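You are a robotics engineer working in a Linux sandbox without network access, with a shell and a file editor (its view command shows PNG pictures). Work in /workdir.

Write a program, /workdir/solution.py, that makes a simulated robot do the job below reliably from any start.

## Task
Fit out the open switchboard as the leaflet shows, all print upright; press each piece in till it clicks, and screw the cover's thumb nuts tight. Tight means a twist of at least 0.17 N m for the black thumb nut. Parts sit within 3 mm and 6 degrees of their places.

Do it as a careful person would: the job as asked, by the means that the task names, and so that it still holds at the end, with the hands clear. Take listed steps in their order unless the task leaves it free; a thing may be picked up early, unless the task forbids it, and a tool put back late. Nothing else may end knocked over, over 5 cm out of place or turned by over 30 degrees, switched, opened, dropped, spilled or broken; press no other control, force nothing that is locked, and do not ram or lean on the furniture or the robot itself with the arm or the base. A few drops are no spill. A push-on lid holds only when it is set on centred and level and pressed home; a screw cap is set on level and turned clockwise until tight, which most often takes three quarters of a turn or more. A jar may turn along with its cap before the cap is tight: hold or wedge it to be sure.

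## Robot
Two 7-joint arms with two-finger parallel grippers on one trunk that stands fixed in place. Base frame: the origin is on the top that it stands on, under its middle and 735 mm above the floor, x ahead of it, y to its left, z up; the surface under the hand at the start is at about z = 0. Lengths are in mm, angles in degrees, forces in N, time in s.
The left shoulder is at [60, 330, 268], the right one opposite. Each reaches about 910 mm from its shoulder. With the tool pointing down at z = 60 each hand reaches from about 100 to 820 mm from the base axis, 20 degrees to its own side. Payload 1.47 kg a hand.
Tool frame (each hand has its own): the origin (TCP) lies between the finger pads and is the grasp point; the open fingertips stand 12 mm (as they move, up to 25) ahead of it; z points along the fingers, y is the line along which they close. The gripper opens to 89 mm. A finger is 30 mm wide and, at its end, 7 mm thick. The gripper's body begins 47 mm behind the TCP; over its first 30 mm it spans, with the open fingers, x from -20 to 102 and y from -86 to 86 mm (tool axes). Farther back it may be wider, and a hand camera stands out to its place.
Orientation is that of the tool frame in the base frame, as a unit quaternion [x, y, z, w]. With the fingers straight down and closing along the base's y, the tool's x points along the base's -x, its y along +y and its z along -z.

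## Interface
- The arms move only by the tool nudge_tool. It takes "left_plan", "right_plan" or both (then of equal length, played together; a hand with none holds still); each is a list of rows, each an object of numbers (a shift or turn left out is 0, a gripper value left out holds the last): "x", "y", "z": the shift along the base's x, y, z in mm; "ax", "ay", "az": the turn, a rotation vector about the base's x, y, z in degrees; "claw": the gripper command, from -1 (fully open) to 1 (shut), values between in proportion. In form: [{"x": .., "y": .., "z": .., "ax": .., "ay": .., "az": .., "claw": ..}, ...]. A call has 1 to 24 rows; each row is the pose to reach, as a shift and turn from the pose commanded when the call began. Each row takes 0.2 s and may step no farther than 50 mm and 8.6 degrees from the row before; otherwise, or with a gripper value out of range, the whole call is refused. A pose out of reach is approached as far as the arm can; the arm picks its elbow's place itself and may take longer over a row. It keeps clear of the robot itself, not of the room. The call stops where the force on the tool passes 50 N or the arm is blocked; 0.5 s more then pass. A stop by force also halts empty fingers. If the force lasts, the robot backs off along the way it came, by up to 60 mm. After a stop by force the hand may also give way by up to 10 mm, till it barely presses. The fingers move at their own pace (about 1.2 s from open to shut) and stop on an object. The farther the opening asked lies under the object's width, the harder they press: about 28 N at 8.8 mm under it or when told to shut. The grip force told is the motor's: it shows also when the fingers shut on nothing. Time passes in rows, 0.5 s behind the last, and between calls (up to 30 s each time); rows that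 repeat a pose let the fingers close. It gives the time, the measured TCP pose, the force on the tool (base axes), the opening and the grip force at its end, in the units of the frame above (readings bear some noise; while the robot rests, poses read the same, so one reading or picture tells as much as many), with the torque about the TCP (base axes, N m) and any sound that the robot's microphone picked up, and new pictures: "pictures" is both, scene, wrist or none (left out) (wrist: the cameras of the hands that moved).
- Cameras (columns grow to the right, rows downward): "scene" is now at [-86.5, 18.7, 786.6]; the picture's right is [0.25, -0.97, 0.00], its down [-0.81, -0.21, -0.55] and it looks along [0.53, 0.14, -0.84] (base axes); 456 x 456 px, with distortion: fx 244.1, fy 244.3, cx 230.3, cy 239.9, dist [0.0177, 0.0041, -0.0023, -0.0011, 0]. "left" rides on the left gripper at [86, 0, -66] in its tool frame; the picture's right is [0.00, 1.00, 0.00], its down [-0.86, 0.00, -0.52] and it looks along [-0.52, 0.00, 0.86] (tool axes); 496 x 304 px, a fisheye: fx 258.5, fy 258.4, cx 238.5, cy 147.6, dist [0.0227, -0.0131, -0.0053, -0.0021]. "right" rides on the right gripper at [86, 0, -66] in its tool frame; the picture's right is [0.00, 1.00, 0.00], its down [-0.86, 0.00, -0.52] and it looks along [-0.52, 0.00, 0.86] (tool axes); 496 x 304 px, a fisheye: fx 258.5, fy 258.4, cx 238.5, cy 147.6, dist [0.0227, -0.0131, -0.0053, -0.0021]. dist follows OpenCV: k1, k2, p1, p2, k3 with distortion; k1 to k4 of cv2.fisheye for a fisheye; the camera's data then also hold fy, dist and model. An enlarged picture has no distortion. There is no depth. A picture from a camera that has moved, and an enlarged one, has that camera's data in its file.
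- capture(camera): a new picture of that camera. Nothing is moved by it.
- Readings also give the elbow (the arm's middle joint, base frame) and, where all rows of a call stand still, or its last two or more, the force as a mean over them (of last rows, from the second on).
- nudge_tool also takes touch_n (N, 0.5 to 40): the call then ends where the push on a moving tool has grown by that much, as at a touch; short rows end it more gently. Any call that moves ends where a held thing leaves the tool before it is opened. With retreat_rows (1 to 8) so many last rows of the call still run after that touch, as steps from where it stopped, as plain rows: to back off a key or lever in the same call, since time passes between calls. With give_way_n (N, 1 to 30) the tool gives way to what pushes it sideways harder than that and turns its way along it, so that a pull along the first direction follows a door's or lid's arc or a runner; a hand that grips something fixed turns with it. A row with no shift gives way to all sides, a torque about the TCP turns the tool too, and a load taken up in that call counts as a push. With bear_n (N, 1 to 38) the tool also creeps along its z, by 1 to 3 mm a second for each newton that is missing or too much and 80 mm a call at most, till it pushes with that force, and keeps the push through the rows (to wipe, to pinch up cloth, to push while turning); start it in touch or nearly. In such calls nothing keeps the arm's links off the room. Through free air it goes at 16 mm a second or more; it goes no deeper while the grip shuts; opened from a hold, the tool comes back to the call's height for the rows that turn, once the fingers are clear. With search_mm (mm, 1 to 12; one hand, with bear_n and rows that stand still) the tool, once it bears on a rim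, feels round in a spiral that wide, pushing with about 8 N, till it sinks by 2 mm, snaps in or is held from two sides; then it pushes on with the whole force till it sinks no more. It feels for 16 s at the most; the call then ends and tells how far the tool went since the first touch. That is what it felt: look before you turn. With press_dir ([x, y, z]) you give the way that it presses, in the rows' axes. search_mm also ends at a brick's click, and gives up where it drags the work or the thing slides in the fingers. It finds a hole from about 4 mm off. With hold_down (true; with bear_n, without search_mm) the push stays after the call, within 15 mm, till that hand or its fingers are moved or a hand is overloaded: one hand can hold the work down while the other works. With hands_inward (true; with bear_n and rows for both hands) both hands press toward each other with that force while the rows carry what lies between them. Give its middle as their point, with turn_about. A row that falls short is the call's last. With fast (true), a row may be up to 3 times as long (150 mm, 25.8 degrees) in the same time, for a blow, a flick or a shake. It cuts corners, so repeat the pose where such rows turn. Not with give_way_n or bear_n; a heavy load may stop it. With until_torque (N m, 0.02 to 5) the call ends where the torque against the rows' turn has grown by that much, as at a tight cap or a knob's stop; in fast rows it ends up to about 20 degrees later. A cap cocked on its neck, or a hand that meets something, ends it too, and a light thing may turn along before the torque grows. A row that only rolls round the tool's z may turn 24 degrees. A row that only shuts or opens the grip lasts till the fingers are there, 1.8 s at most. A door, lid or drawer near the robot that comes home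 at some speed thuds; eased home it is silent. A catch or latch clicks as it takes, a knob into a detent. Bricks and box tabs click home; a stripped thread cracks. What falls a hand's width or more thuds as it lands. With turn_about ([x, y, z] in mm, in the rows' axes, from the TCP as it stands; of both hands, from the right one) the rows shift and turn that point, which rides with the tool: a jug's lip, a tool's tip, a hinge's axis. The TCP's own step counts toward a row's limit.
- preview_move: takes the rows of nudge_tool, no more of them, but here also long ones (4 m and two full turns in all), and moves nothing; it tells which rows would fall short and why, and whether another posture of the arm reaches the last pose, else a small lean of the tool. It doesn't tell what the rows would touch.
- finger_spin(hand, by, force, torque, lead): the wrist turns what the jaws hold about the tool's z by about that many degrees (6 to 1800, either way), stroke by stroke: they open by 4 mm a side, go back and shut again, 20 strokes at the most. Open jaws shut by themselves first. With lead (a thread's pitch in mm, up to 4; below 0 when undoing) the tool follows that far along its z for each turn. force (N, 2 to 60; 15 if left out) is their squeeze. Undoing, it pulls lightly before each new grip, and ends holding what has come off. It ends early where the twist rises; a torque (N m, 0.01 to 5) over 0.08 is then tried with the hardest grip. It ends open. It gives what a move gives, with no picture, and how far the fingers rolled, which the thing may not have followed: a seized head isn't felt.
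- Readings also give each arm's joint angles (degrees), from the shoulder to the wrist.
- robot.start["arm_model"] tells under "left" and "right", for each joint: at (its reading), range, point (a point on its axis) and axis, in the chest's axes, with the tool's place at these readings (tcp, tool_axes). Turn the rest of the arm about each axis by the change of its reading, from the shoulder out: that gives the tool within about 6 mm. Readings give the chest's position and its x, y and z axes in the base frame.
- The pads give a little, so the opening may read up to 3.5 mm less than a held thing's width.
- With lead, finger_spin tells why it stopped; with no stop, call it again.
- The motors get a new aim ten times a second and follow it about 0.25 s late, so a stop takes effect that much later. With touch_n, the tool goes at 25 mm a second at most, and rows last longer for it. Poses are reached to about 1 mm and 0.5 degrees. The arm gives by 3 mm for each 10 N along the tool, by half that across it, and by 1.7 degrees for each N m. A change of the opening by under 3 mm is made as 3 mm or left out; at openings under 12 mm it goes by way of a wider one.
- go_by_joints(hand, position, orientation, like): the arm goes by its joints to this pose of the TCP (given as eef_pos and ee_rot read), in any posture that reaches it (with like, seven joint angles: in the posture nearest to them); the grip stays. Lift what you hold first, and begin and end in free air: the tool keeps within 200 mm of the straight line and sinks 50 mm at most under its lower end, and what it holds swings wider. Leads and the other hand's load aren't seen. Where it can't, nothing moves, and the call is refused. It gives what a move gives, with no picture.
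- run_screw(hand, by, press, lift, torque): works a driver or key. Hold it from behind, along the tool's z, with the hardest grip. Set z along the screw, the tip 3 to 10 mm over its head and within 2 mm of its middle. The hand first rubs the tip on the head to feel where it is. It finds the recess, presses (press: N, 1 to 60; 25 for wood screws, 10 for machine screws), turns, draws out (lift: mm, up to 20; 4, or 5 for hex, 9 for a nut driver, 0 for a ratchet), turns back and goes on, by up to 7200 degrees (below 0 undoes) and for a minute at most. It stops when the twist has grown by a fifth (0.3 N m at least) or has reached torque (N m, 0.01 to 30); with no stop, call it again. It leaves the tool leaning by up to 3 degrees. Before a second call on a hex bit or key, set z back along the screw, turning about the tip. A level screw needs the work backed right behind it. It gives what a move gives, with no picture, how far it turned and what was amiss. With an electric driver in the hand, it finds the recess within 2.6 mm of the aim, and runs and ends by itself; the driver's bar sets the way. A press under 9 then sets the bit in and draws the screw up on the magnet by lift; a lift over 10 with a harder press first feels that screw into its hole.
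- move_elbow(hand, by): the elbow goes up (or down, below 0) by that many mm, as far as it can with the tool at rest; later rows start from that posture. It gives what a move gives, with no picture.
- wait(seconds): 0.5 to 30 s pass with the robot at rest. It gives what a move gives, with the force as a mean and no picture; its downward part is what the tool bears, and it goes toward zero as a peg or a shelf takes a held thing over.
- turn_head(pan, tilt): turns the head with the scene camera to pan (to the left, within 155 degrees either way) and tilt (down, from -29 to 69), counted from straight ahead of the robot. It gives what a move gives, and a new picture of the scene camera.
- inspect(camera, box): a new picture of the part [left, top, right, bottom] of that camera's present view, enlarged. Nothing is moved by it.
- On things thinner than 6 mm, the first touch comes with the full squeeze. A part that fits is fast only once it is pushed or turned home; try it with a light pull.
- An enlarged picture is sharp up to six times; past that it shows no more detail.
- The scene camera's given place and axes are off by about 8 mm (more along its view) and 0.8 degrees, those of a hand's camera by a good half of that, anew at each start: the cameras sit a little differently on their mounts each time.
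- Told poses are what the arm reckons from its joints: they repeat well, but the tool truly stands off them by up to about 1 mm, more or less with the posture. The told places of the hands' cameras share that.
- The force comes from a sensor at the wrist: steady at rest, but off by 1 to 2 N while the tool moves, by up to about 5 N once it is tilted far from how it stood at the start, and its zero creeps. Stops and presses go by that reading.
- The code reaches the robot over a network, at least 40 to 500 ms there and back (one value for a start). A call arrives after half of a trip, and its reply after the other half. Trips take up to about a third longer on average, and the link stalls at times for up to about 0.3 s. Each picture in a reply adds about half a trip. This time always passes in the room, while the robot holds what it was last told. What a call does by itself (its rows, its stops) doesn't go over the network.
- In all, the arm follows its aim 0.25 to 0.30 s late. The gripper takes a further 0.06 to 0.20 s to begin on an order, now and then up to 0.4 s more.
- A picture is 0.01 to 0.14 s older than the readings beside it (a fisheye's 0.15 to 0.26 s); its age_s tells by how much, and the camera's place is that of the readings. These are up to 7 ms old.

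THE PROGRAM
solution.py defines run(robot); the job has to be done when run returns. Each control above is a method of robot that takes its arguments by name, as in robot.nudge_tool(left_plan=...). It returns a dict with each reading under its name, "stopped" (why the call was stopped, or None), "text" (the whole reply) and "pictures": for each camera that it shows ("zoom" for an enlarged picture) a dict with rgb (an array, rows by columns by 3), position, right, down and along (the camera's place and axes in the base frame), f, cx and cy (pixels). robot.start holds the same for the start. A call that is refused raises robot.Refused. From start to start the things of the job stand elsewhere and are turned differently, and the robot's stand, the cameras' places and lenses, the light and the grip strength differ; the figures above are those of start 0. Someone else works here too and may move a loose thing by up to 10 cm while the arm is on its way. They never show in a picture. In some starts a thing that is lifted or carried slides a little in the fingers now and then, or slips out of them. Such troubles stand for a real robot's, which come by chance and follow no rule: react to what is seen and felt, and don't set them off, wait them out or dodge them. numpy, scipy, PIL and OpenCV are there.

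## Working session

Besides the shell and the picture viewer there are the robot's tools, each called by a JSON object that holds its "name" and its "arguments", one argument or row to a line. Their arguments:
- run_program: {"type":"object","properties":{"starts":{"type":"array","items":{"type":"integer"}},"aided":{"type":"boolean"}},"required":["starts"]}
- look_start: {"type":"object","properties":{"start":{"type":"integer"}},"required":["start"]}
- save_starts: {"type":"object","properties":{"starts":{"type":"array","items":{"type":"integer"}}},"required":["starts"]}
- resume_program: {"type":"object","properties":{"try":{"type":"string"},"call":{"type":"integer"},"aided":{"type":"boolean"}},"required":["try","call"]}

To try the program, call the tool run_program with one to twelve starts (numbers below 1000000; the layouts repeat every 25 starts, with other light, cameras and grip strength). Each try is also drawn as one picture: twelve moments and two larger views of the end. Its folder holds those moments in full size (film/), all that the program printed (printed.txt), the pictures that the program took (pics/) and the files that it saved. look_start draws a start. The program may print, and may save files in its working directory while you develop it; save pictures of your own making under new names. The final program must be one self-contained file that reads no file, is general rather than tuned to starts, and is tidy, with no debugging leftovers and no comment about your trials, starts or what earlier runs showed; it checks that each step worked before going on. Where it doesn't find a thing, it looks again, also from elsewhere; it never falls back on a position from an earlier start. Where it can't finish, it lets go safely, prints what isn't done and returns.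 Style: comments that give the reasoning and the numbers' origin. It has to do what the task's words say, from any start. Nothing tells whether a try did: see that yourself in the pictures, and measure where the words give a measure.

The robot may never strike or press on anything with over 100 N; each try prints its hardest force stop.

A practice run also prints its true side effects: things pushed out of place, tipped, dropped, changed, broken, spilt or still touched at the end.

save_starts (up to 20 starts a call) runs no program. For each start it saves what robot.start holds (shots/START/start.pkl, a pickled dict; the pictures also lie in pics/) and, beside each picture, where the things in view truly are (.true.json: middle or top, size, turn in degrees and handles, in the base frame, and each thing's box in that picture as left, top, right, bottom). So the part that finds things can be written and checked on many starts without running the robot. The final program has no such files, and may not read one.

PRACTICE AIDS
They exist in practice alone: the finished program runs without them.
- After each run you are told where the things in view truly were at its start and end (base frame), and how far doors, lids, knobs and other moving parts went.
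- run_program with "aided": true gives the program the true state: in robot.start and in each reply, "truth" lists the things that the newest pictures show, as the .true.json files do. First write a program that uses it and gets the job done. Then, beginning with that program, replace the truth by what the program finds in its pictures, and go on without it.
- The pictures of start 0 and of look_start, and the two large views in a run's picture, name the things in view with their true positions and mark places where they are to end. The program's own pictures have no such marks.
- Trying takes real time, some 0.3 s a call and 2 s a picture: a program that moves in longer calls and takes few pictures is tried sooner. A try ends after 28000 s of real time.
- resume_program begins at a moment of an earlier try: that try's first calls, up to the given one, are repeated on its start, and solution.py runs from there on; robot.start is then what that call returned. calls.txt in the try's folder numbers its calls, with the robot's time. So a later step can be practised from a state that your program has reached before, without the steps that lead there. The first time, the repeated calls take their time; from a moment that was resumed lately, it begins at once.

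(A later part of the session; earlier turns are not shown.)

```bash
cd /workdir; cat src/4_finding.py src/5_arms.py
```

```text
# ---------------------------------------------------------------------------------------------
# Finding the switchboard, and the cameras' errors with it.
# ---------------------------------------------------------------------------------------------
BENCH_MIDDLE, BENCH_RADIUS = (480, 300), 540  # all of the bench that the arms can reach


def box_by_rail(view):
    """The box's two possible poses if this view shows its khaki rail (254 x 35) whole."""
    khaki = cv2.morphologyEx(view.colours[..., KHAKI], cv2.MORPH_OPEN, np.ones((5, 5))) > 128
    for outline in cv2.findContours(khaki.astype(np.uint8), cv2.RETR_EXTERNAL, cv2.CHAIN_APPROX_NONE)[0]:
        eye, rays = view.pose[:3, 3], view.rays(outline[:, 0])
        spots = eye + rays * (RAIL_TOP - eye[2]) / rays[:, 2:]
        middle, sides, yaw = cv2.minAreaRect(spots[:, :2].astype(np.float32))
        if abs(max(sides) - 254) < 20 and abs(min(sides) - 35) < 8:
            return [frame([*middle, 0], Z * (yaw + 90 * (sides[0] < sides[1]) + turn)) for turn in (0, 180)]
    return []


def calibrate(views):
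    """Gives the box's pose, or None, and corrects the places of the cameras that saw it.  The
    box stands flat and its size is known, so views from all round leave one way for a camera to
    sit.  The first round uses only views that show the whole rail, the later ones all."""
    box, spots = None, BOX.edges[0][::25]
    for reaches in ((7, 5, 4, 3, 2, 1.5), (5, 3, 2, 1.5), (2.5, 1.5)):
        sightings = []
        for view in views:
            starts = [box] if view.camera.calibrated and box is not None else box_by_rail(view)
            fits = [fit([view], BOX, start, loose=(8, 8, 8, .7, .7, 2), reaches=reaches) for start in starts]
            pose, share = max(fits, key=lambda f: f[1], default=(np.eye(4), 0))
            inside = view.sees(put(pose, spots), [])
            if share > .5 and inside.mean() > .4:
                sightings.append((view, pose, spots[inside], view.project(put(pose, spots[inside]))[0]))
        if len(sightings) < 2:
            return None
        cameras = list({view.camera for view, *_ in sightings})

        def misses(x):
            for camera, error in zip(cameras, x[3:].reshape(-1, 6)):
                camera.error, camera.calibrated = frame(error[:3], error[3:]), True
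            pose = frame([*x[:2], 0], Z * x[2])
            return np.concatenate(
                [(view.project(put(pose, local))[0] - pixels).ravel() for view, _, local, pixels in sightings]
                + [x[3:] / np.tile([5, 5, 5, .5, .5, .5], len(cameras))])  # the errors' stated size

        box = sightings[0][1]
        guess = np.r_[box[:2, 3], turn_between(np.eye(4), box)[2], np.zeros(6 * len(cameras))]
        best = least_squares(misses, guess, loss="soft_l1").x
        spread = np.median(abs(misses(best)))
        box = frame([*best[:2], 0], Z * best[2])
    return box if spread < 1.5 else None  # pixels


# ---------------------------------------------------------------------------------------------
# Finding the loose pieces.
# ---------------------------------------------------------------------------------------------
ON_TOP = 5, 5, .01, .01, .01, 5  # how loose the pose of a thing is that stands flat
# Kinds with the same body, which only a lever's colour tells apart.
LOOKALIKES = ({"main switch", "leakage switch"}, {"green breaker", "blue breaker", "yellow breaker"})


class Piece:
    def __init__(self, kind, pose, lead=0.):
        self.kind, self.solid, self.pose = kind, SHAPES[kind], pose
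        self.lead = lead  # by how much this kind and way round fit better than any other
        self.examined = False  # whether it has been looked at from its ends for that

    def become(self, other):
        vars(self).update(vars(other))

    @property
    def centre(self):
        return put(self.pose, self.solid.centre)

    @property
    def body(self):
        return self.solid, self.pose


def standing(solid, up):
    """The solid's pose on the top, over the origin, with this axis of its own pointing up."""
    pose = frame(turn=X * 180 if up[2] < 0 else np.cross(up, Z) * 90) @ frame(-solid.centre)
    return frame(-Z * put(pose, solid.skin)[:, 2].min()) @ pose


def resting(kind, rare):
    """Poses in which the piece can rest on the top; the rare ones follow a fall."""
    thin_in_y = kind.endswith(("bar", "plate"))
    if kind in ("cover", "nut"):
        ups = [Z] + [X] * (rare and kind == "nut")
    elif kind.endswith(("switch", "breaker")):
        ups = [Z, X, -X] + [Y, -Y] * rare
    elif kind == "surge base":
        ups = [Z, X] + [Y, -Z] * rare
    else:
        ups = [Z, Y if thin_in_y else X] + [X if thin_in_y else Y] * rare
    return [standing(SHAPES[kind], up) for up in ups]


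def twins(kind, pose):
    """The kinds and poses that fill nearly the same room as this one, and differ from it."""
    yield kind, pose
    if kind.endswith(("switch", "breaker", "cover")):
        half_turn = frame(turn=Z * 180)
    elif kind.endswith(("bar", "cartridge", "blank")):  # these look much the same either way up
        middle = Z * 8.1 if kind.endswith("bar") else SHAPES[kind].centre  # of the coloured body
        half_turn = turned(np.eye(4), middle, Y * 180)
    else:
        return
    yield kind, pose @ half_turn
    for other in next((sorted(group - {kind}) for group in LOOKALIKES if kind in group), []):
        yield other, pose
        yield other, pose @ half_turn


def settle(views, solid, pose, others):
    """A fit that keeps the piece's tilt, unless a free one is clearly better: it may lean.  One
    view alone doesn't tell that."""
    flat = fit(views, solid, pose, others, ON_TOP, reaches=(4, 2.5, 1.5))
    if len(views) == 1 or not .3 < flat[1] < .7:
        return flat
    free = fit(views, solid, flat[0], others, (4, 4, 3, 6, 6, 4), reaches=(5, 4, 2.5, 1.5))
    return free if free[1] > flat[1] + .08 else flat


def identify(views, kind, pose, others):
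    """The piece among the twins whose colours and edges fit best, and its share of edges."""
    options = []
    for other, twin in twins(kind, pose):
        twin, edges = fit(views, SHAPES[other], twin, others, ON_TOP, reaches=(2.5, 1.5))
        due, met = colour_votes(views, SHAPES[other], twin, others)
        marks = np.delete(met - due / 2, [SHAPES[other].paint[0], METAL]).sum()  # levers and labels
        options.append((edges + marks / 500, other, twin, edges))  # 5 mm2 weigh as much as 1 %
    options.sort(key=lambda option: -option[0])
    merit, kind, pose, edges = options[0]
    return Piece(kind, pose, merit - options[1][0] if options[1:] else 1), edges


def colour_share(views, solid, pose, others):
    """How much of what should be in sight has its colour; little in sight counts against it."""
    due, met = (votes[:METAL].sum() for votes in colour_votes(views, solid, pose, others))
    return met / (due + 50)


def gap(a, pose_a, b, pose_b):
    """The least that two solids can be apart, by the balls around them."""
    return norm(put(pose_a, a.centre) - put(pose_b, b.centre)) - a.radius - b.radius


def overlap(a, pose_a, b, pose_b):
    """Whether two solids reach into one another by more than a fit may be off."""
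    if gap(a, pose_a, b, pose_b) > 0:
        return False
    for first, second, between in ((a, b, inv(pose_a) @ pose_b), (b, a, inv(pose_b) @ pose_a)):
        under_skin = second.faces[0][::5] - 1.5 * second.faces[1][::5]
        if (first.distance(put(between, under_skin)) < 0).mean() > .1:
            return True
    return False


def find(views, wanted, known, middle=BENCH_MIDDLE, radius=BENCH_RADIUS, rare=False):
    """Looks for the wanted kinds (one entry a piece) among the known (solid, pose) things and
    gives the pieces that it finds.  The clearest are taken first, as they explain away false
    matches and tell what they hide of the others."""
    slices, wanted, found = Slices(views, middle, radius), list(wanted), []
    tops = slices.tops(known)
    # Whatever covers a disc of 90 mm is no small piece: the floor, a leaflet, a tray.
    large = slices.grown(~slices.grown(slices.bare | slices.grown(tops > 0, 30), 45), 45)
    large |= slices.grown(large & (slices.cut(0, RUST) > .9), 22)  # the tray's wall is much like the plate
    levels = (0, (tops < 3.5) & ~large), (4, (tops > 2) & (tops < 12))  # the top, the box's floor
    rough = [(score, kind, pose) for kind in dict.fromkeys(wanted) for rest in resting(kind, rare)
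             for height, within in levels[:1 if SHAPES[kind].paint[0] == WHITE else 2]
             for score, pose in slices.search(SHAPES[kind], frame(Z * height) @ rest, within)]
    rough.sort(key=lambda hit: -hit[0])
    for least_edges in (.65, .55, .45):
        doubtful = []
        for score, kind, pose in rough:
            solid = SHAPES[kind]
            near = [thing for thing in known + [piece.body for piece in found] if gap(solid, pose, *thing) < 60]
            if kind not in wanted or any(overlap(solid, pose, *thing) for thing in near) \
                    or colour_share(views, solid, pose, near) < .5:
                continue
            pose, edges = settle(views, solid, pose, near)
            if edges < .3:
                continue
            piece, edges = identify(views, kind, pose, near)
            # The edge of some other thing can pass for a piece in one view, but hardly in two.
            edges -= .2 * (sum(view.sees(put(pose, solid.skin[::11]), near).mean() > .5 for view in views) < 2)
            if edges > least_edges and piece.kind in wanted and colour_share(views, *piece.body, near) > .55:
                wanted.remove(piece.kind)
                found.append(piece)
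            else:
                doubtful.append((edges, piece.kind, piece.pose))
        rough = sorted(doubtful, key=lambda hit: -hit[0])
    return found
# ---------------------------------------------------------------------------------------------
# The arms.
# ---------------------------------------------------------------------------------------------
WIDEST = 89  # the gripper's opening
CAMERA_AT, CAMERA_LEAN = np.array([86, 0, -66]), 31  # in the tool frame, looking back across it
# Postures to wait in (the first six joints).  The left arm's second one turns its shoulder's
# housing away from the pieces at its foot, with the hand held high.
PARKS = {"left": [(-20, -12, 0, 105, 0, 85), (30, -12, 0, 68, 0, 115)], "right": [(0, -38, 0, 130, 0, 85)]}
MIDDLE = 370, 20, 230  # open ground that both arms reach
ROOM = 8  # between balls, which are a little larger than the parts


def chain_of_balls(radius, *corners):
    middles = np.vstack([np.linspace(a, b, int(norm(b - a) / 45) + 2) for a, b in zip(corners, corners[1:])])
    return np.c_[middles, np.full(len(middles), radius)]


def apart(first, second):
    """The room between two sets of balls."""
    return (cdist(first[:, :3], second[:, :3]) - first[:, 3:] - second[:, 3]).min()


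HAND_BALLS = np.array([(0, 0, -125, 45), (0, -35, -70, 45), (0, 35, -70, 45), (0, -25, -5, 35), (0, 25, -5, 35),
                       (-30, 0, -100, 30), (50, 0, -80, 25), (88, 0, -80, 28)], float)
HEAD_POLE = np.vstack([chain_of_balls(60, 30 * Z, 90 * Z), chain_of_balls(35, 100 * Z, 750 * Z - 150 * X)])


class Trouble(Exception):
    """A step didn't work.  The hands are cleared and it is tried afresh."""


class Refusal(Trouble):
    """The robot has refused a call, and nothing has moved."""


def pointing_down(at, yaw):
    """The tool pose with the fingers down and the camera looking towards this yaw."""
    return frame(at, Z * yaw) @ frame(turn=Y * 180)


def backed(pose, by):
    return pose @ frame(-Z * by)


def viewpoint(eye, target, yaw):
    """The tool pose that puts its camera at eye, with target 8 degrees above the picture's
    middle, since the fingers hide the lower part."""
    sight = unit(np.subtract(target, eye))
    lean = unit(np.cross(-Z, sight)) * np.degrees(np.arccos(-sight[2]))
    return frame(eye, lean) @ pointing_down((0, 0, 0), yaw) @ frame(turn=Y * (CAMERA_LEAN - 8)) @ frame(-CAMERA_AT)


class Arm:
    def __init__(self, rig, side):
        self.rig, self.side, self.camera = rig, side, Camera()
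        self.piece = self.hold = self.taken = None  # what it carries, how, and the tool's pose on it at first
        self.reaching = False  # whether the hand is in among things, and must first back out
        start = rig.robot.start
        model, chest = start["arm_model"][side], from_axes(start["chest position"], *start["chest axes"])
        self.points, self.axes = put(chest, model["point"]), unit(model["axis"] @ chest[:3, :3].T)
        self.at, self.tool = np.array(model["at"]), chest @ from_axes(model["tcp"], *model["tool_axes"])
        self.column = chain_of_balls(60, self.points[0] * [1, 1, 0], self.points[0])
        self.lens = start["pictures"][side]

    def reading(self, name):
        return np.array(self.rig.last[f"{self.side}_{name}"], float)

    @property
    def pose(self):
        return frame(self.reading("eef_pos"), Rotation.from_quat(self.reading("ee_rot")).as_rotvec(degrees=True))

    @property
    def angles(self):
        return self.reading("joint angles")

    @property
    def other(self):
        return self.rig.right if self.side == "left" else self.rig.left

    @property
    def body(self):
        return gripper(round(float(self.reading("opening")))), self.pose

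    @property
    def load(self):
        return self.piece.solid, self.pose @ inv(self.hold.pose)

    def chain(self, angles):
        """The tool's pose at these joint angles, and a point on each joint's axis and that axis."""
        turns = Rotation.from_rotvec(self.axes * (angles - self.at)[:, None], degrees=True).as_matrix()
        pose, link, points, axes = np.eye(4), np.eye(4), [], []
        for point, axis, turn in zip(self.points, self.axes, turns):
            points.append(put(pose, point))
            axes.append(pose[:3, :3] @ axis)
            link[:3, :3], link[:3, 3] = turn, point - turn @ point
            pose = pose @ link
        return pose @ self.tool, np.array(points), np.array(axes)

    def posture(self, goal):
        """Joint angles for this pose with the elbow straight above the arm's line, or None.
        Left to itself the elbow wanders, till the shoulder's housing meets a leaflet."""
        x, y, _ = put(goal, -Z * 247) - self.points[0]  # 247 is from the wrist to the TCP
        angles = np.array([np.degrees(np.arctan2(y, x)) * self.axes[0, 2], 0, 0, 100, 0, 80, 0.])
        weights = np.repeat([1 / 400, 1], 3)
        for _ in range(25):
            pose, points, axes = self.chain(angles)
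            turn = turn_between(pose, goal)
            if abs(turn @ pose[:3, 2]) > 30:
                angles[6] += turn @ axes[6]
                continue
            miss = np.r_[goal[:3, 3] - pose[:3, 3], np.radians(turn)] * weights
            if norm(miss) < 1e-3:
                break
            moves = (np.c_[np.cross(axes, pose[:3, 3] - points), axes] * weights).T * [1, 1, 0, 1, 1, 1, 1]
            step = np.degrees(moves.T @ np.linalg.solve(moves @ moves.T + 1e-3 * np.eye(6), miss))
            angles += step * min(1, 30 / abs(step).max())
        else:
            return None
        angles = (angles + 180) % 360 - 180
        # The first two limits keep the shoulder off the leaflets behind the bench; the others
        # stay clear of the joints' ends and of a stretched elbow or wrist.
        low, high = np.array([[-70, -55, -1, 33, -120, 12, -170], [125, 110, 1, 168, 120, 165, 170]])
        return angles if ((angles > low) & (angles < high)).all() else None

    def balls(self, angles):
        """The arm as balls (x, y, z, radius), its hand last.  The joints' housings stand out
        sideways, and the two arms are mirror images."""
        pose, (_, shoulder, upper, elbow, _, wrist, flange), axes = self.chain(angles)
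        axes = -self.axes[0, 2] * axes
        forearm = wrist + 215 * axes[4]
        return np.vstack([
            self.column,
            chain_of_balls(53, shoulder, shoulder - 72 * axes[1], (shoulder + 3 * upper) / 4, elbow,
                           elbow + 100 * axes[3], forearm + 100 * axes[3], forearm, (forearm + wrist) / 2),
            chain_of_balls(45, (forearm + wrist) / 2, wrist + 70 * axes[5], wrist, put(pose, -Z * 265), flange),
            np.c_[put(pose, HAND_BALLS[:, :3]), HAND_BALLS[:, 3]]])

    def way(self, start, end):
        """The balls of the arm on a way by the joints, without those of its start."""
        return np.vstack([self.balls(angles) for angles in np.linspace(start, end, 8)[1:]])

    def parked(self):
        return [np.vstack([HEAD_POLE, self.balls(np.r_[park, 0])]) for park in PARKS[self.side]]

    def reaches(self, *goals, room=ROOM):
        """Whether the arm has postures for these poses that are clear of the robot's fixed parts
        and of the other arm in one of its parks."""
        balls = []
        for goal in goals:
            angles = self.posture(goal)
            if angles is None:
                return False
            balls.append(self.balls(angles))
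            if apart(balls[-1][-len(HAND_BALLS):], self.column) < room:
                return False
        return any(apart(np.vstack(balls), parked) > room for parked in self.other.parked)

    def travel(self, goal, meeting=False):
        """A long way, by the joints; between two poses above the pieces it never dips.  The
        robot doesn't keep the hands apart by itself, so the other arm is parked if it is in the
        way, and where that isn't enough this one goes by the open middle of the bench."""
        angles, other = self.posture(goal), self.other
        if angles is None:
            raise Trouble(f"the {self.side} hand can't reach {goal[:3, 3].round()}")
        middle = np.r_[self.posture(pointing_down(MIDDLE, 180))[:6], (self.angles[6] + angles[6]) / 2]
        parks, options = [np.r_[park, other.angles[6]] for park in PARKS[other.side]], []
        for stops in ([angles], [middle, angles]):
            # Each leg may be preceded by a move of the other arm.
            for waits in itertools.product([None] + parks * (not meeting), repeat=len(stops)):
                mine, theirs, room, moves = self.angles, other.angles, 50, []
                for wait, stop in zip(waits, stops):
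                    if wait is not None:
                        room = min(room, apart(other.way(theirs, wait), self.balls(mine)))
                        moves.append((other, theirs := wait))
                    room = min(room, apart(self.way(mine, stop), np.vstack([HEAD_POLE, other.balls(theirs)])))
                    moves.append((self, mine := stop))
                options.append((room - 8 * len(moves), room, moves))
            if meeting or max(option[1] for option in options) > 25:
                break
        _, room, moves = max(options, key=lambda option: option[0])
        if room < (-35 if meeting else 0):
            raise Trouble(f"the {self.side} arm has no clear way to {goal[:3, 3].round()}")
        for arm, stop in moves:
            arm.swing(stop, goal if stop is angles else arm.chain(stop)[0])

    def swing(self, angles, goal):
        try:
            self.rig.call("go_by_joints", hand=self.side, position=goal[:3, 3].tolist(), like=angles.tolist(),
                          orientation=Rotation.from_matrix(goal[:3, :3]).as_quat().tolist())
        except Refusal:
            # A wide swing strays too far from the straight line; two halves don't.
            if abs(angles - self.angles).max() < 25:
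                raise
            half = (angles + self.angles) / 2
            self.swing(half, self.chain(half)[0])
            self.swing(angles, goal)
        self.check_arrival(goal)

    def glide(self, *goals, pace=40, opening=None, **options):
        """Straight lines through the goals, with rows of at most pace mm; gives the reply."""
        here = start = self.pose
        rows = []
        for goal in goals:
            ends = [np.r_[pose[:3, 3] - start[:3, 3], turn_between(start, pose)] for pose in (here, goal)]
            step = ends[1] - ends[0]
            count = int(max(norm(step[:3]) / pace, norm(step[3:]) / 8)) + 1
            rows += [dict(zip(("x", "y", "z", "ax", "ay", "az"), row.tolist()))
                     for row in np.linspace(*ends, count + 1)[1:]]
            here = goal
        if opening is not None:
            rows[0]["claw"] = claw(opening)
        return self.rig.call("nudge_tool", **{f"{self.side}_plan": rows}, **options)

    def move(self, *goals, **options):
        """A glide through free air.  After a press the commanded pose may stand some millimetres
        off the true one, and so does the end of the next move; a second one mends that."""
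        if not self.glide(*goals, **options)["stopped"] and norm((self.pose - goals[-1])[:3, 3]) > 3:
            self.glide(goals[-1], **options)
        self.check_arrival(goals[-1])

    def check_arrival(self, goal):
        if norm(self.pose[:3, 3] - goal[:3, 3]) > 5:
            raise Trouble(f"the {self.side} hand stopped short: {self.rig.last['stopped']}")

    def has_lost_piece(self):
        """The pads give, so a held thing reads up to 3.5 mm under its width."""
        return self.piece and (self.reading("opening") < max(self.hold.width - 4, 1) or self.reading("grasp_force") < 5)

    def stand(self, rows=1, opening=None, **options):
        """Rows that stay in place, to work the fingers or to press."""
        row = {"z": 0.} if opening is None else {"claw": claw(opening)}
        return self.rig.call("nudge_tool", **{f"{self.side}_plan": [row] * rows}, **options)

    def look(self, target=None, half=110):
        """An enlarged view round the target.  The lens is near enough to an ideal fisheye
        (a pixel for each 1/f radian) to aim with."""
        middle = np.array([238, 110.])
        if target is not None:
            x, y, z = put(inv(self.pose @ frame(CAMERA_AT, -Y * CAMERA_LEAN)), target)
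            middle = [self.lens["cx"], self.lens["cy"]] \
                + self.lens["f"] * np.arctan2(np.hypot(x, y), z) * unit(np.array([y, -x]))
        left, top = np.clip(middle - half, 0, np.array(self.lens["rgb"].shape[1::-1]) - 2 * half).astype(int).tolist()
        reply = self.rig.robot.inspect(camera=self.side, box=[left, top, left + 2 * half, top + 2 * half])
        return View(reply["pictures"]["zoom"], self.camera, [arm.body for arm in self.rig.arms])


def claw(opening):
    return float(np.clip(1 - 2 * opening / WIDEST, -1, 1))


class Rig:
    """The robot with its last readings."""

    def __init__(self, robot):
        self.robot, self.last = robot, robot.start
        self.arms = self.left, self.right = Arm(self, "left"), Arm(self, "right")
        self.clicks = 0
        self.doubts = []  # places where things may no longer be as they were seen

    def call(self, name, **arguments):
        try:
            self.last = getattr(self.robot, name)(**arguments)
        except self.robot.Refused as refusal:
            raise Refusal(str(refusal)) from None
        self.clicks += "snap" in (self.last.get("heard") or "")
        for arm in self.arms:
            if arm.has_lost_piece():
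                kind, (_, pose) = arm.piece.kind, arm.load
                self.doubts.append(put(pose, arm.piece.solid.centre))
                arm.piece, arm.reaching = None, True
                raise Trouble(f"the {kind} has left the fingers")
        return self.last
```

```bash
cd /workdir; cat src/6_holds.py src/7_bench.py
```

```text
# ---------------------------------------------------------------------------------------------
# Ways to hold a piece.
# ---------------------------------------------------------------------------------------------
CARRYING = 100  # the height of a load's underside: the tallest pieces stand 80 high
# pose is the tool's in the piece's frame; turn is the symmetry that makes it a fitting hold;
# roll is by how much the hand leans towards one finger as it comes in.
Hold = collections.namedtuple("Hold", "pose width merit turn roll", defaults=[None, 0])

# The holds to fit a piece with, all from above and closing along y, the best first: width,
# place of the pads' middle and height of the fingertips.  The tips stay just above whatever is
# beside the piece in its seat.  The 30 mm pads are wider than a slot, so on narrow pieces they
# stand out on the side where the rail is still empty.
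FITTING = {
    "bar": [(11, x, 0, 8) for x in (0, -10, 10)],
    "plate": [(10, 0, 0, 10)] + [(4, x, 0, 27.5) for x in (0, -10, 10)],
    "switch": [(44.8, 1, 0, 45.5)],
    "base": [(45, 1, 0, 45.5)],
    "cartridge": [(38.8, 8, 0, 36)],
    "breaker": [(44.8, 8.5, 0, 45.5)],
    "cover": [(8, -62, -60, 4), (8, 62, 60, 4)],
    "nut": [(25, 0, 0, 8)],
    "blank": [(44.8, 8.5, 0, 11.5)],
}


def symmetries(kind):
    """The turns that leave a piece as it was."""
    if kind == "nut":
        return [frame(turn=Z * yaw) for yaw in range(0, 180, 15)]
    if kind.endswith(("switch", "breaker", "cover")):
        return [np.eye(4)]
    axes = [0 * Z, Z] + [X, Y] * (kind == "entry plate")
    return [turned(np.eye(4), SHAPES[kind].centre, axis * 180) for axis in axes]


@functools.cache
def fitting_holds(kind):
    """The fitting holds for each way round that the piece is as good."""
    return [Hold(turn @ pointing_down((x, y, tip + fingertip(width)), yaw), width, .8 if rank else 1, turn)
            for rank, (width, x, y, tip) in enumerate(FITTING[kind.split()[-1]])
            for turn in symmetries(kind) for yaw in (0, 180)]


def approach(piece, hold):
    """The tool's pose for taking this hold.  After a roll the pads turn the piece as they close."""
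    return piece.pose @ turned(hold.pose, put(hold.pose, Z * (fingertip(hold.width) - 4)), hold.pose[:3, 0] * hold.roll)


def lowest(solid, pose):
    return put(pose, solid.skin)[:, 2].min()


def upmost(pose):
    """The piece's own axis that points most nearly up."""
    axis = abs(pose[2, :3]).argmax()
    return tuple(AXES[axis] * np.sign(pose[2, axis]))


@functools.cache
def carrying_holds(kind, up):
    """Holds on a piece that rests with this axis up, the best first: the pads on two opposite
    faces, near the middle, and never on a lever.  Leaning ones add reach, and rolled ones get
    at a piece beside a wall."""
    solid, up = SHAPES[kind], np.array(up)
    local, normals, paint, area = solid.faces
    floor, height = (solid.skin @ up).min(), np.ptp(solid.skin @ up)
    tips = sorted({max(2., round(height - depth)) for depth in (7, 14, 28, 50)})
    yaws = range(0, 360, 45 if kind == "nut" else 90)
    holds = []
    for yaw, lean, offset, tip in itertools.product(yaws, (0, -22, 22, -42, 42), range(-24, 25, 8), tips):
        closing = put(frame(turn=up * yaw), np.roll(up, 1))
        side = np.cross(closing, -up)
        corner = 15 * abs(np.sin(np.radians(lean)))  # a leaning pad's corner is lower than its middle
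        at = solid.centre + offset * side + (floor + tip + corner - solid.centre @ up) * up
        pose = from_axes(at, side, closing, -up) @ frame(turn=Y * lean)
        x, y, z = put(inv(pose), local).T
        between = (abs(x) < 15) & (z < 0) & (z > -39)
        if not between.any():
            continue
        low, high = y[between].min(), y[between].max()
        pads = [between & (abs(y - end) < .6) & (abs(normals @ closing) > .9) for end in (low, high)]
        grip = min(area[pad].sum() for pad in pads)
        on_lever = ~np.isin(paint[pads[0] | pads[1]], (solid.paint[0], METAL))
        if grip < 45 or high - low > WIDEST - 8 or on_lever.mean() > .3:
            continue
        first, second = (np.average(local[pad], 0, area[pad]) for pad in pads)
        width = round(high - low, 1)
        pose = backed(pose @ frame(Y * (low + high) / 2), fingertip(width))
        if norm(np.cross(second - first, closing)) < 4 and clearance(pose, width + 3, solid.skin) > 1:
            askew = abs(((first + second) / 2 - solid.centre) @ side)
            merit = min(grip / 300, 1) - askew / 25 - abs(offset) / 100 - abs(lean) / 60
            rolls = (0, -12, 12, -24, 24) if width < 50 and tip == tips[-1] and not lean else (0,)
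            holds += [Hold(pose, width, merit - abs(roll) / 40, roll=roll) for roll in rolls]
    return sorted(holds, key=lambda hold: -hold.merit)


def clearance(tool, opening, points):
    """How near the hand comes to the points on its way in along z; 20 at the most."""
    hand, points = gripper(round(min(opening, WIDEST)), 100), put(inv(tool), points)
    points = points[((points > hand.low - 20) & (points < hand.high + 20)).all(1)]
    return hand.distance(points).min(initial=20)


def hands_apart(give, take):
    """The room between two hands on one piece, as the one comes and the other goes."""
    return min(clearance(moving.pose, moving.width + 12, put(still.pose, gripper(round(still.width)).skin))
               for moving, still in ((give, take), (take, give)))


def meetings(solid, give, take):
    """Poses of the piece for a handover between the arms: the hands lean alike from either
    side, well in from the bench's edge and just above anything on it."""
    across, down = unit(take.pose[:3, 2] - give.pose[:3, 2]), take.pose[:3, 2] + give.pose[:3, 2]
    parts = [(solid, np.eye(4))] + [(gripper(round(hold.width)), hold.pose) for hold in (give, take)]
    for down in [unit(down)] if norm(down) > .1 else [take.pose[:3, 0], -take.pose[:3, 0]]:
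        level = inv(from_axes(take.pose[:3, 3], np.cross(across, down), -across, -down))
        height = CARRYING - min(lowest(part, level @ pose) for part, pose in parts)
        for (x, y), yaw in itertools.product(((360, 110), (400, 70), (450, 100)), (0, -20, 20)):
            yield frame((x, y, height), Z * yaw) @ level
# ---------------------------------------------------------------------------------------------
# What is where on the bench.
# ---------------------------------------------------------------------------------------------
def on_rail(slot, z=5.5):
    """The rail has 14 slots of 18 mm, numbered from the left as in the leaflet."""
    return 18 * (slot - 7.5), 0, z


# The leaflet's steps 2 to 9: each piece and its seat in the box's frame.
STEPS = [("blue bar", (-85, 64.4, 25.3)), ("green bar", (85, 64.4, 25.3)),
         ("entry plate", (0, 91, 17.5)),
         ("main switch", on_rail(1.5)), ("leakage switch", on_rail(3.5)), ("surge base", on_rail(5.5)),
         ("cartridge", (-44.75, 0, 27.5)), ("cartridge", (-27.25, 0, 27.5)),
         *((f"{colour} breaker", on_rail(slot))
           for slot, colour in enumerate(("green", "green", "blue", "yellow", "blue", "yellow"), 7)),
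         ("cover", (0, 0, BOX_TOP)),
         *(("nut", (*stud, BOX_TOP + 3)) for stud in STUDS),
         ("blank", on_rail(13, BOX_TOP - 5)), ("blank", on_rail(14, BOX_TOP - 5))]

# Views that cover the bench at least twice over, from differing sides: eye, target and yaw, in
# a frame along the bench, which runs at 45 degrees past the left shoulder.
ALONG_BENCH = frame(turn=Z * 45)
SURVEY = {
    "left": [((830, -50, 420), (930, -110), -45), ((830, -80, 440), (640, -100), -110),
             ((760, -230, 450), (760, -230), -190), ((640, 30, 440), (620, -120), -200),
             ((620, -100, 450), (620, -100), 135), ((560, -260, 450), (560, -230), 135),
             ((370, -270, 450), (350, -220), 135), ((400, -110, 450), (380, -30), 135)],
    "right": [((180, -290, 440), (200, -220), 0), ((190, -130, 440), (230, -10), 0),
              ((370, -160, 400), (620, -100), 30), ((450, -250, 430), (620, -100), -30)],
}
SURE = .08  # the lead from which a piece's kind and way round count as settled


@functools.cache
def board(*steps):
    """The box with these pieces in their seats."""
    return Solid(BOX.blocks + [(block[0], *(block[1:7] + np.repeat(at, 2)), *block[7:])
                               for kind, at in steps for block in SHAPES[kind].blocks], step=4)


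class Bench:
    def __init__(self, rig):
        self.rig, self.box, self.fitted, self.loose = rig, None, [], []
        self.slices = self.top = self.rough = self.strange = None

    @property
    def known(self):
        return [(board(*self.fitted), self.box)] + [piece.body for piece in self.loose]

    def things(self, near, *but):
        """The known (solid, pose) things that may be in the way of a hand at this point."""
        things = self.known[:1] + [piece.body for piece in self.loose if piece not in but]
        return [(solid, pose) for solid, pose in things
                if norm((put(pose, solid.centre) - near)[:2]) < solid.radius + 170]

    def points(self, near, *but):
        return np.vstack([np.zeros((0, 3))] + [put(pose, solid.skin) for solid, pose in self.things(near, *but)])

    def seat(self, kind):
        """The pose of the next empty seat for this kind."""
        return self.box @ frame(next(step[1] for step in STEPS if step[0] == kind and step not in self.fitted))

    def missing(self):
        known = self.loose + [arm.piece for arm in self.rig.arms if arm.piece]
        return list((collections.Counter(step[0] for step in STEPS if step not in self.fitted)
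                     - collections.Counter(piece.kind for piece in known)).elements())

    def survey(self):
        views = []
        for arm in self.rig.arms:
            own = []
            for eye, target, yaw in SURVEY[arm.side]:
                arm.travel(viewpoint(put(ALONG_BENCH, eye), put(ALONG_BENCH, (*target, 0)), yaw))
                own.append(arm.look())
            if arm.camera.white is None:
                arm.camera.balance(own)
            views += own
        first = self.box is None
        if first:
            self.find_box(views)
        self.check(views)
        self.search(views, BENCH_MIDDLE, BENCH_RADIUS, rare=not first)
        self.map_out(views)
        self.rig.doubts.clear()

    def find_box(self, views):
        """Nearer views of the box are added till both cameras are calibrated on it."""
        box = calibrate(views)
        if box is None:
            raise Trouble("the switchboard isn't in sight")
        views = list(views)
        for arm in reversed(self.rig.arms):
            poses = itertools.islice(self.viewpoints(arm, box[:3, 3], 330, 20), 3)
            views += self.look_from([(arm, pose) for pose in poses], box[:3, 3], 130)
        self.box = calibrate(views)
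        if self.box is None or not all(arm.camera.calibrated for arm in self.rig.arms):
            self.box = None
            raise Trouble("the views of the switchboard don't agree")

    def viewpoints(self, arm, target, distance, lean, bearings=(180, 300, 60, 240, 0, 120)):
        """Poses in reach that look down at the target from these sides, leaning more if need be."""
        for lean, bearing in itertools.product((lean, lean + 20), bearings):
            eye = put(frame(target, Z * bearing) @ frame(turn=Y * lean), Z * distance)
            for yaw in (180, 120, 240):
                pose = viewpoint(eye, target, bearing + yaw)
                if arm.reaches(pose, room=40) and (self.strange is None or clearance(pose, WIDEST, self.strange) > 5):
                    yield pose
                    break

    def look_from(self, poses, target, half):
        views = []
        for arm, pose in poses:
            arm.travel(pose)
            views.append(arm.look(target, half))
        return views

    def look_around(self, place):
        """Brings the map up to date round a place where something fell or was moved."""
        target, poses = np.r_[place[:2], 20], []
        for bearing in range(np.random.default_rng(int(self.rig.last["time_s"])).integers(72), 360, 72):
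            sides = bearing, bearing + 24, bearing - 24
            poses += itertools.islice(((arm, pose) for arm in self.rig.arms
                                       for pose in self.viewpoints(arm, target, 380, 20, sides)), 1)
        views = self.look_from(sorted(poses, key=lambda pair: pair[0].side), target, 115)
        self.rig.doubts = [doubt for doubt in self.rig.doubts if norm((doubt - place)[:2]) > 60]
        count = len(self.rig.doubts)
        self.check(views)
        self.search(views, target, 260, rare=True)
        self.rig.doubts = [doubt for k, doubt in enumerate(self.rig.doubts)
                           if self.missing() and (k < count or norm((doubt - place)[:2]) > 60)]

    def check(self, views, target=None):
        """Fits the loose pieces to new views.  One that isn't there any more has to be sought."""
        for piece in list(self.loose):
            others, spots = self.things(piece.centre, piece), put(piece.pose, piece.solid.skin[::11])
            if piece is not target and max((view.sees(spots, others).mean() for view in views), default=0) < .75:
                continue  # too little of it is in sight
            pose, edges = settle(views, *piece.body, others)
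            colours = colour_share(views, piece.solid, pose, others)
            if edges > .5 and colours > .65:
                piece.pose = pose
            elif piece is target or edges < .35 or colours < .5:
                self.loose.remove(piece)
                self.rig.doubts.append(piece.centre)

    def search(self, views, middle, radius, rare):
        """The cover comes first: it is large, and its parts look like other white pieces."""
        for first in (True, False):
            wanted = [kind for kind in self.missing() if (kind == "cover") == first]
            if wanted and views:
                self.loose += find(views, wanted, self.known, middle, radius, rare)

    def map_out(self, views):
        """Whatever is large and neither bare top nor known may be a leaflet, which leans back by
        half its height.  So such parts get points that rise at that slope from their border."""
        self.slices = slices = Slices(views, BENCH_MIDDLE, BENCH_RADIUS)
        taken = slices.grown(slices.tops(self.known) > 0, 20)
        self.top = slices.bare | taken
        # A low wooden rack has the top's own colour, and shows only by its edges.
        edges = np.max([slices.line_cuts(height).max(0) for height in (6, 12, 18)], 0) > .75
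        self.rough = cv2.blur(np.float32(edges & ~taken), (45, 45))
        large = slices.grown(~slices.grown(self.top, 40), 40)
        depth = cv2.distanceTransform(np.uint8(large), cv2.DIST_L2, 5)[::3, ::3] * slices.CELL
        rows, columns = np.nonzero((depth > 0) & (depth < 130))
        self.strange = np.c_[slices.corner + 3 * slices.CELL * np.c_[columns, rows], 20 + 2 * depth[rows, columns]]

    def make_sure(self, piece):
        """Windows and screws show only from the piece's own ends, so it is looked at from there."""
        ends = [piece.pose[:2, axis] * side for axis in (2, 1) for side in (1, -1) if abs(piece.pose[2, axis]) < .7]
        views = []
        for x, y in ends:
            if piece.lead > SURE:
                break
            bearing = np.degrees(np.arctan2(y, x))
            poses = ((arm, pose) for arm in reversed(self.rig.arms)
                     for pose in self.viewpoints(arm, piece.centre, 380, 35, (bearing, bearing - 35, bearing + 35)))
            views += self.look_from(itertools.islice(poses, 1), piece.centre, 50)
            seen, edges = identify(views, piece.kind, piece.pose, self.things(piece.centre, piece))
            if edges > .45:
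                piece.become(seen)
        piece.examined = True
```

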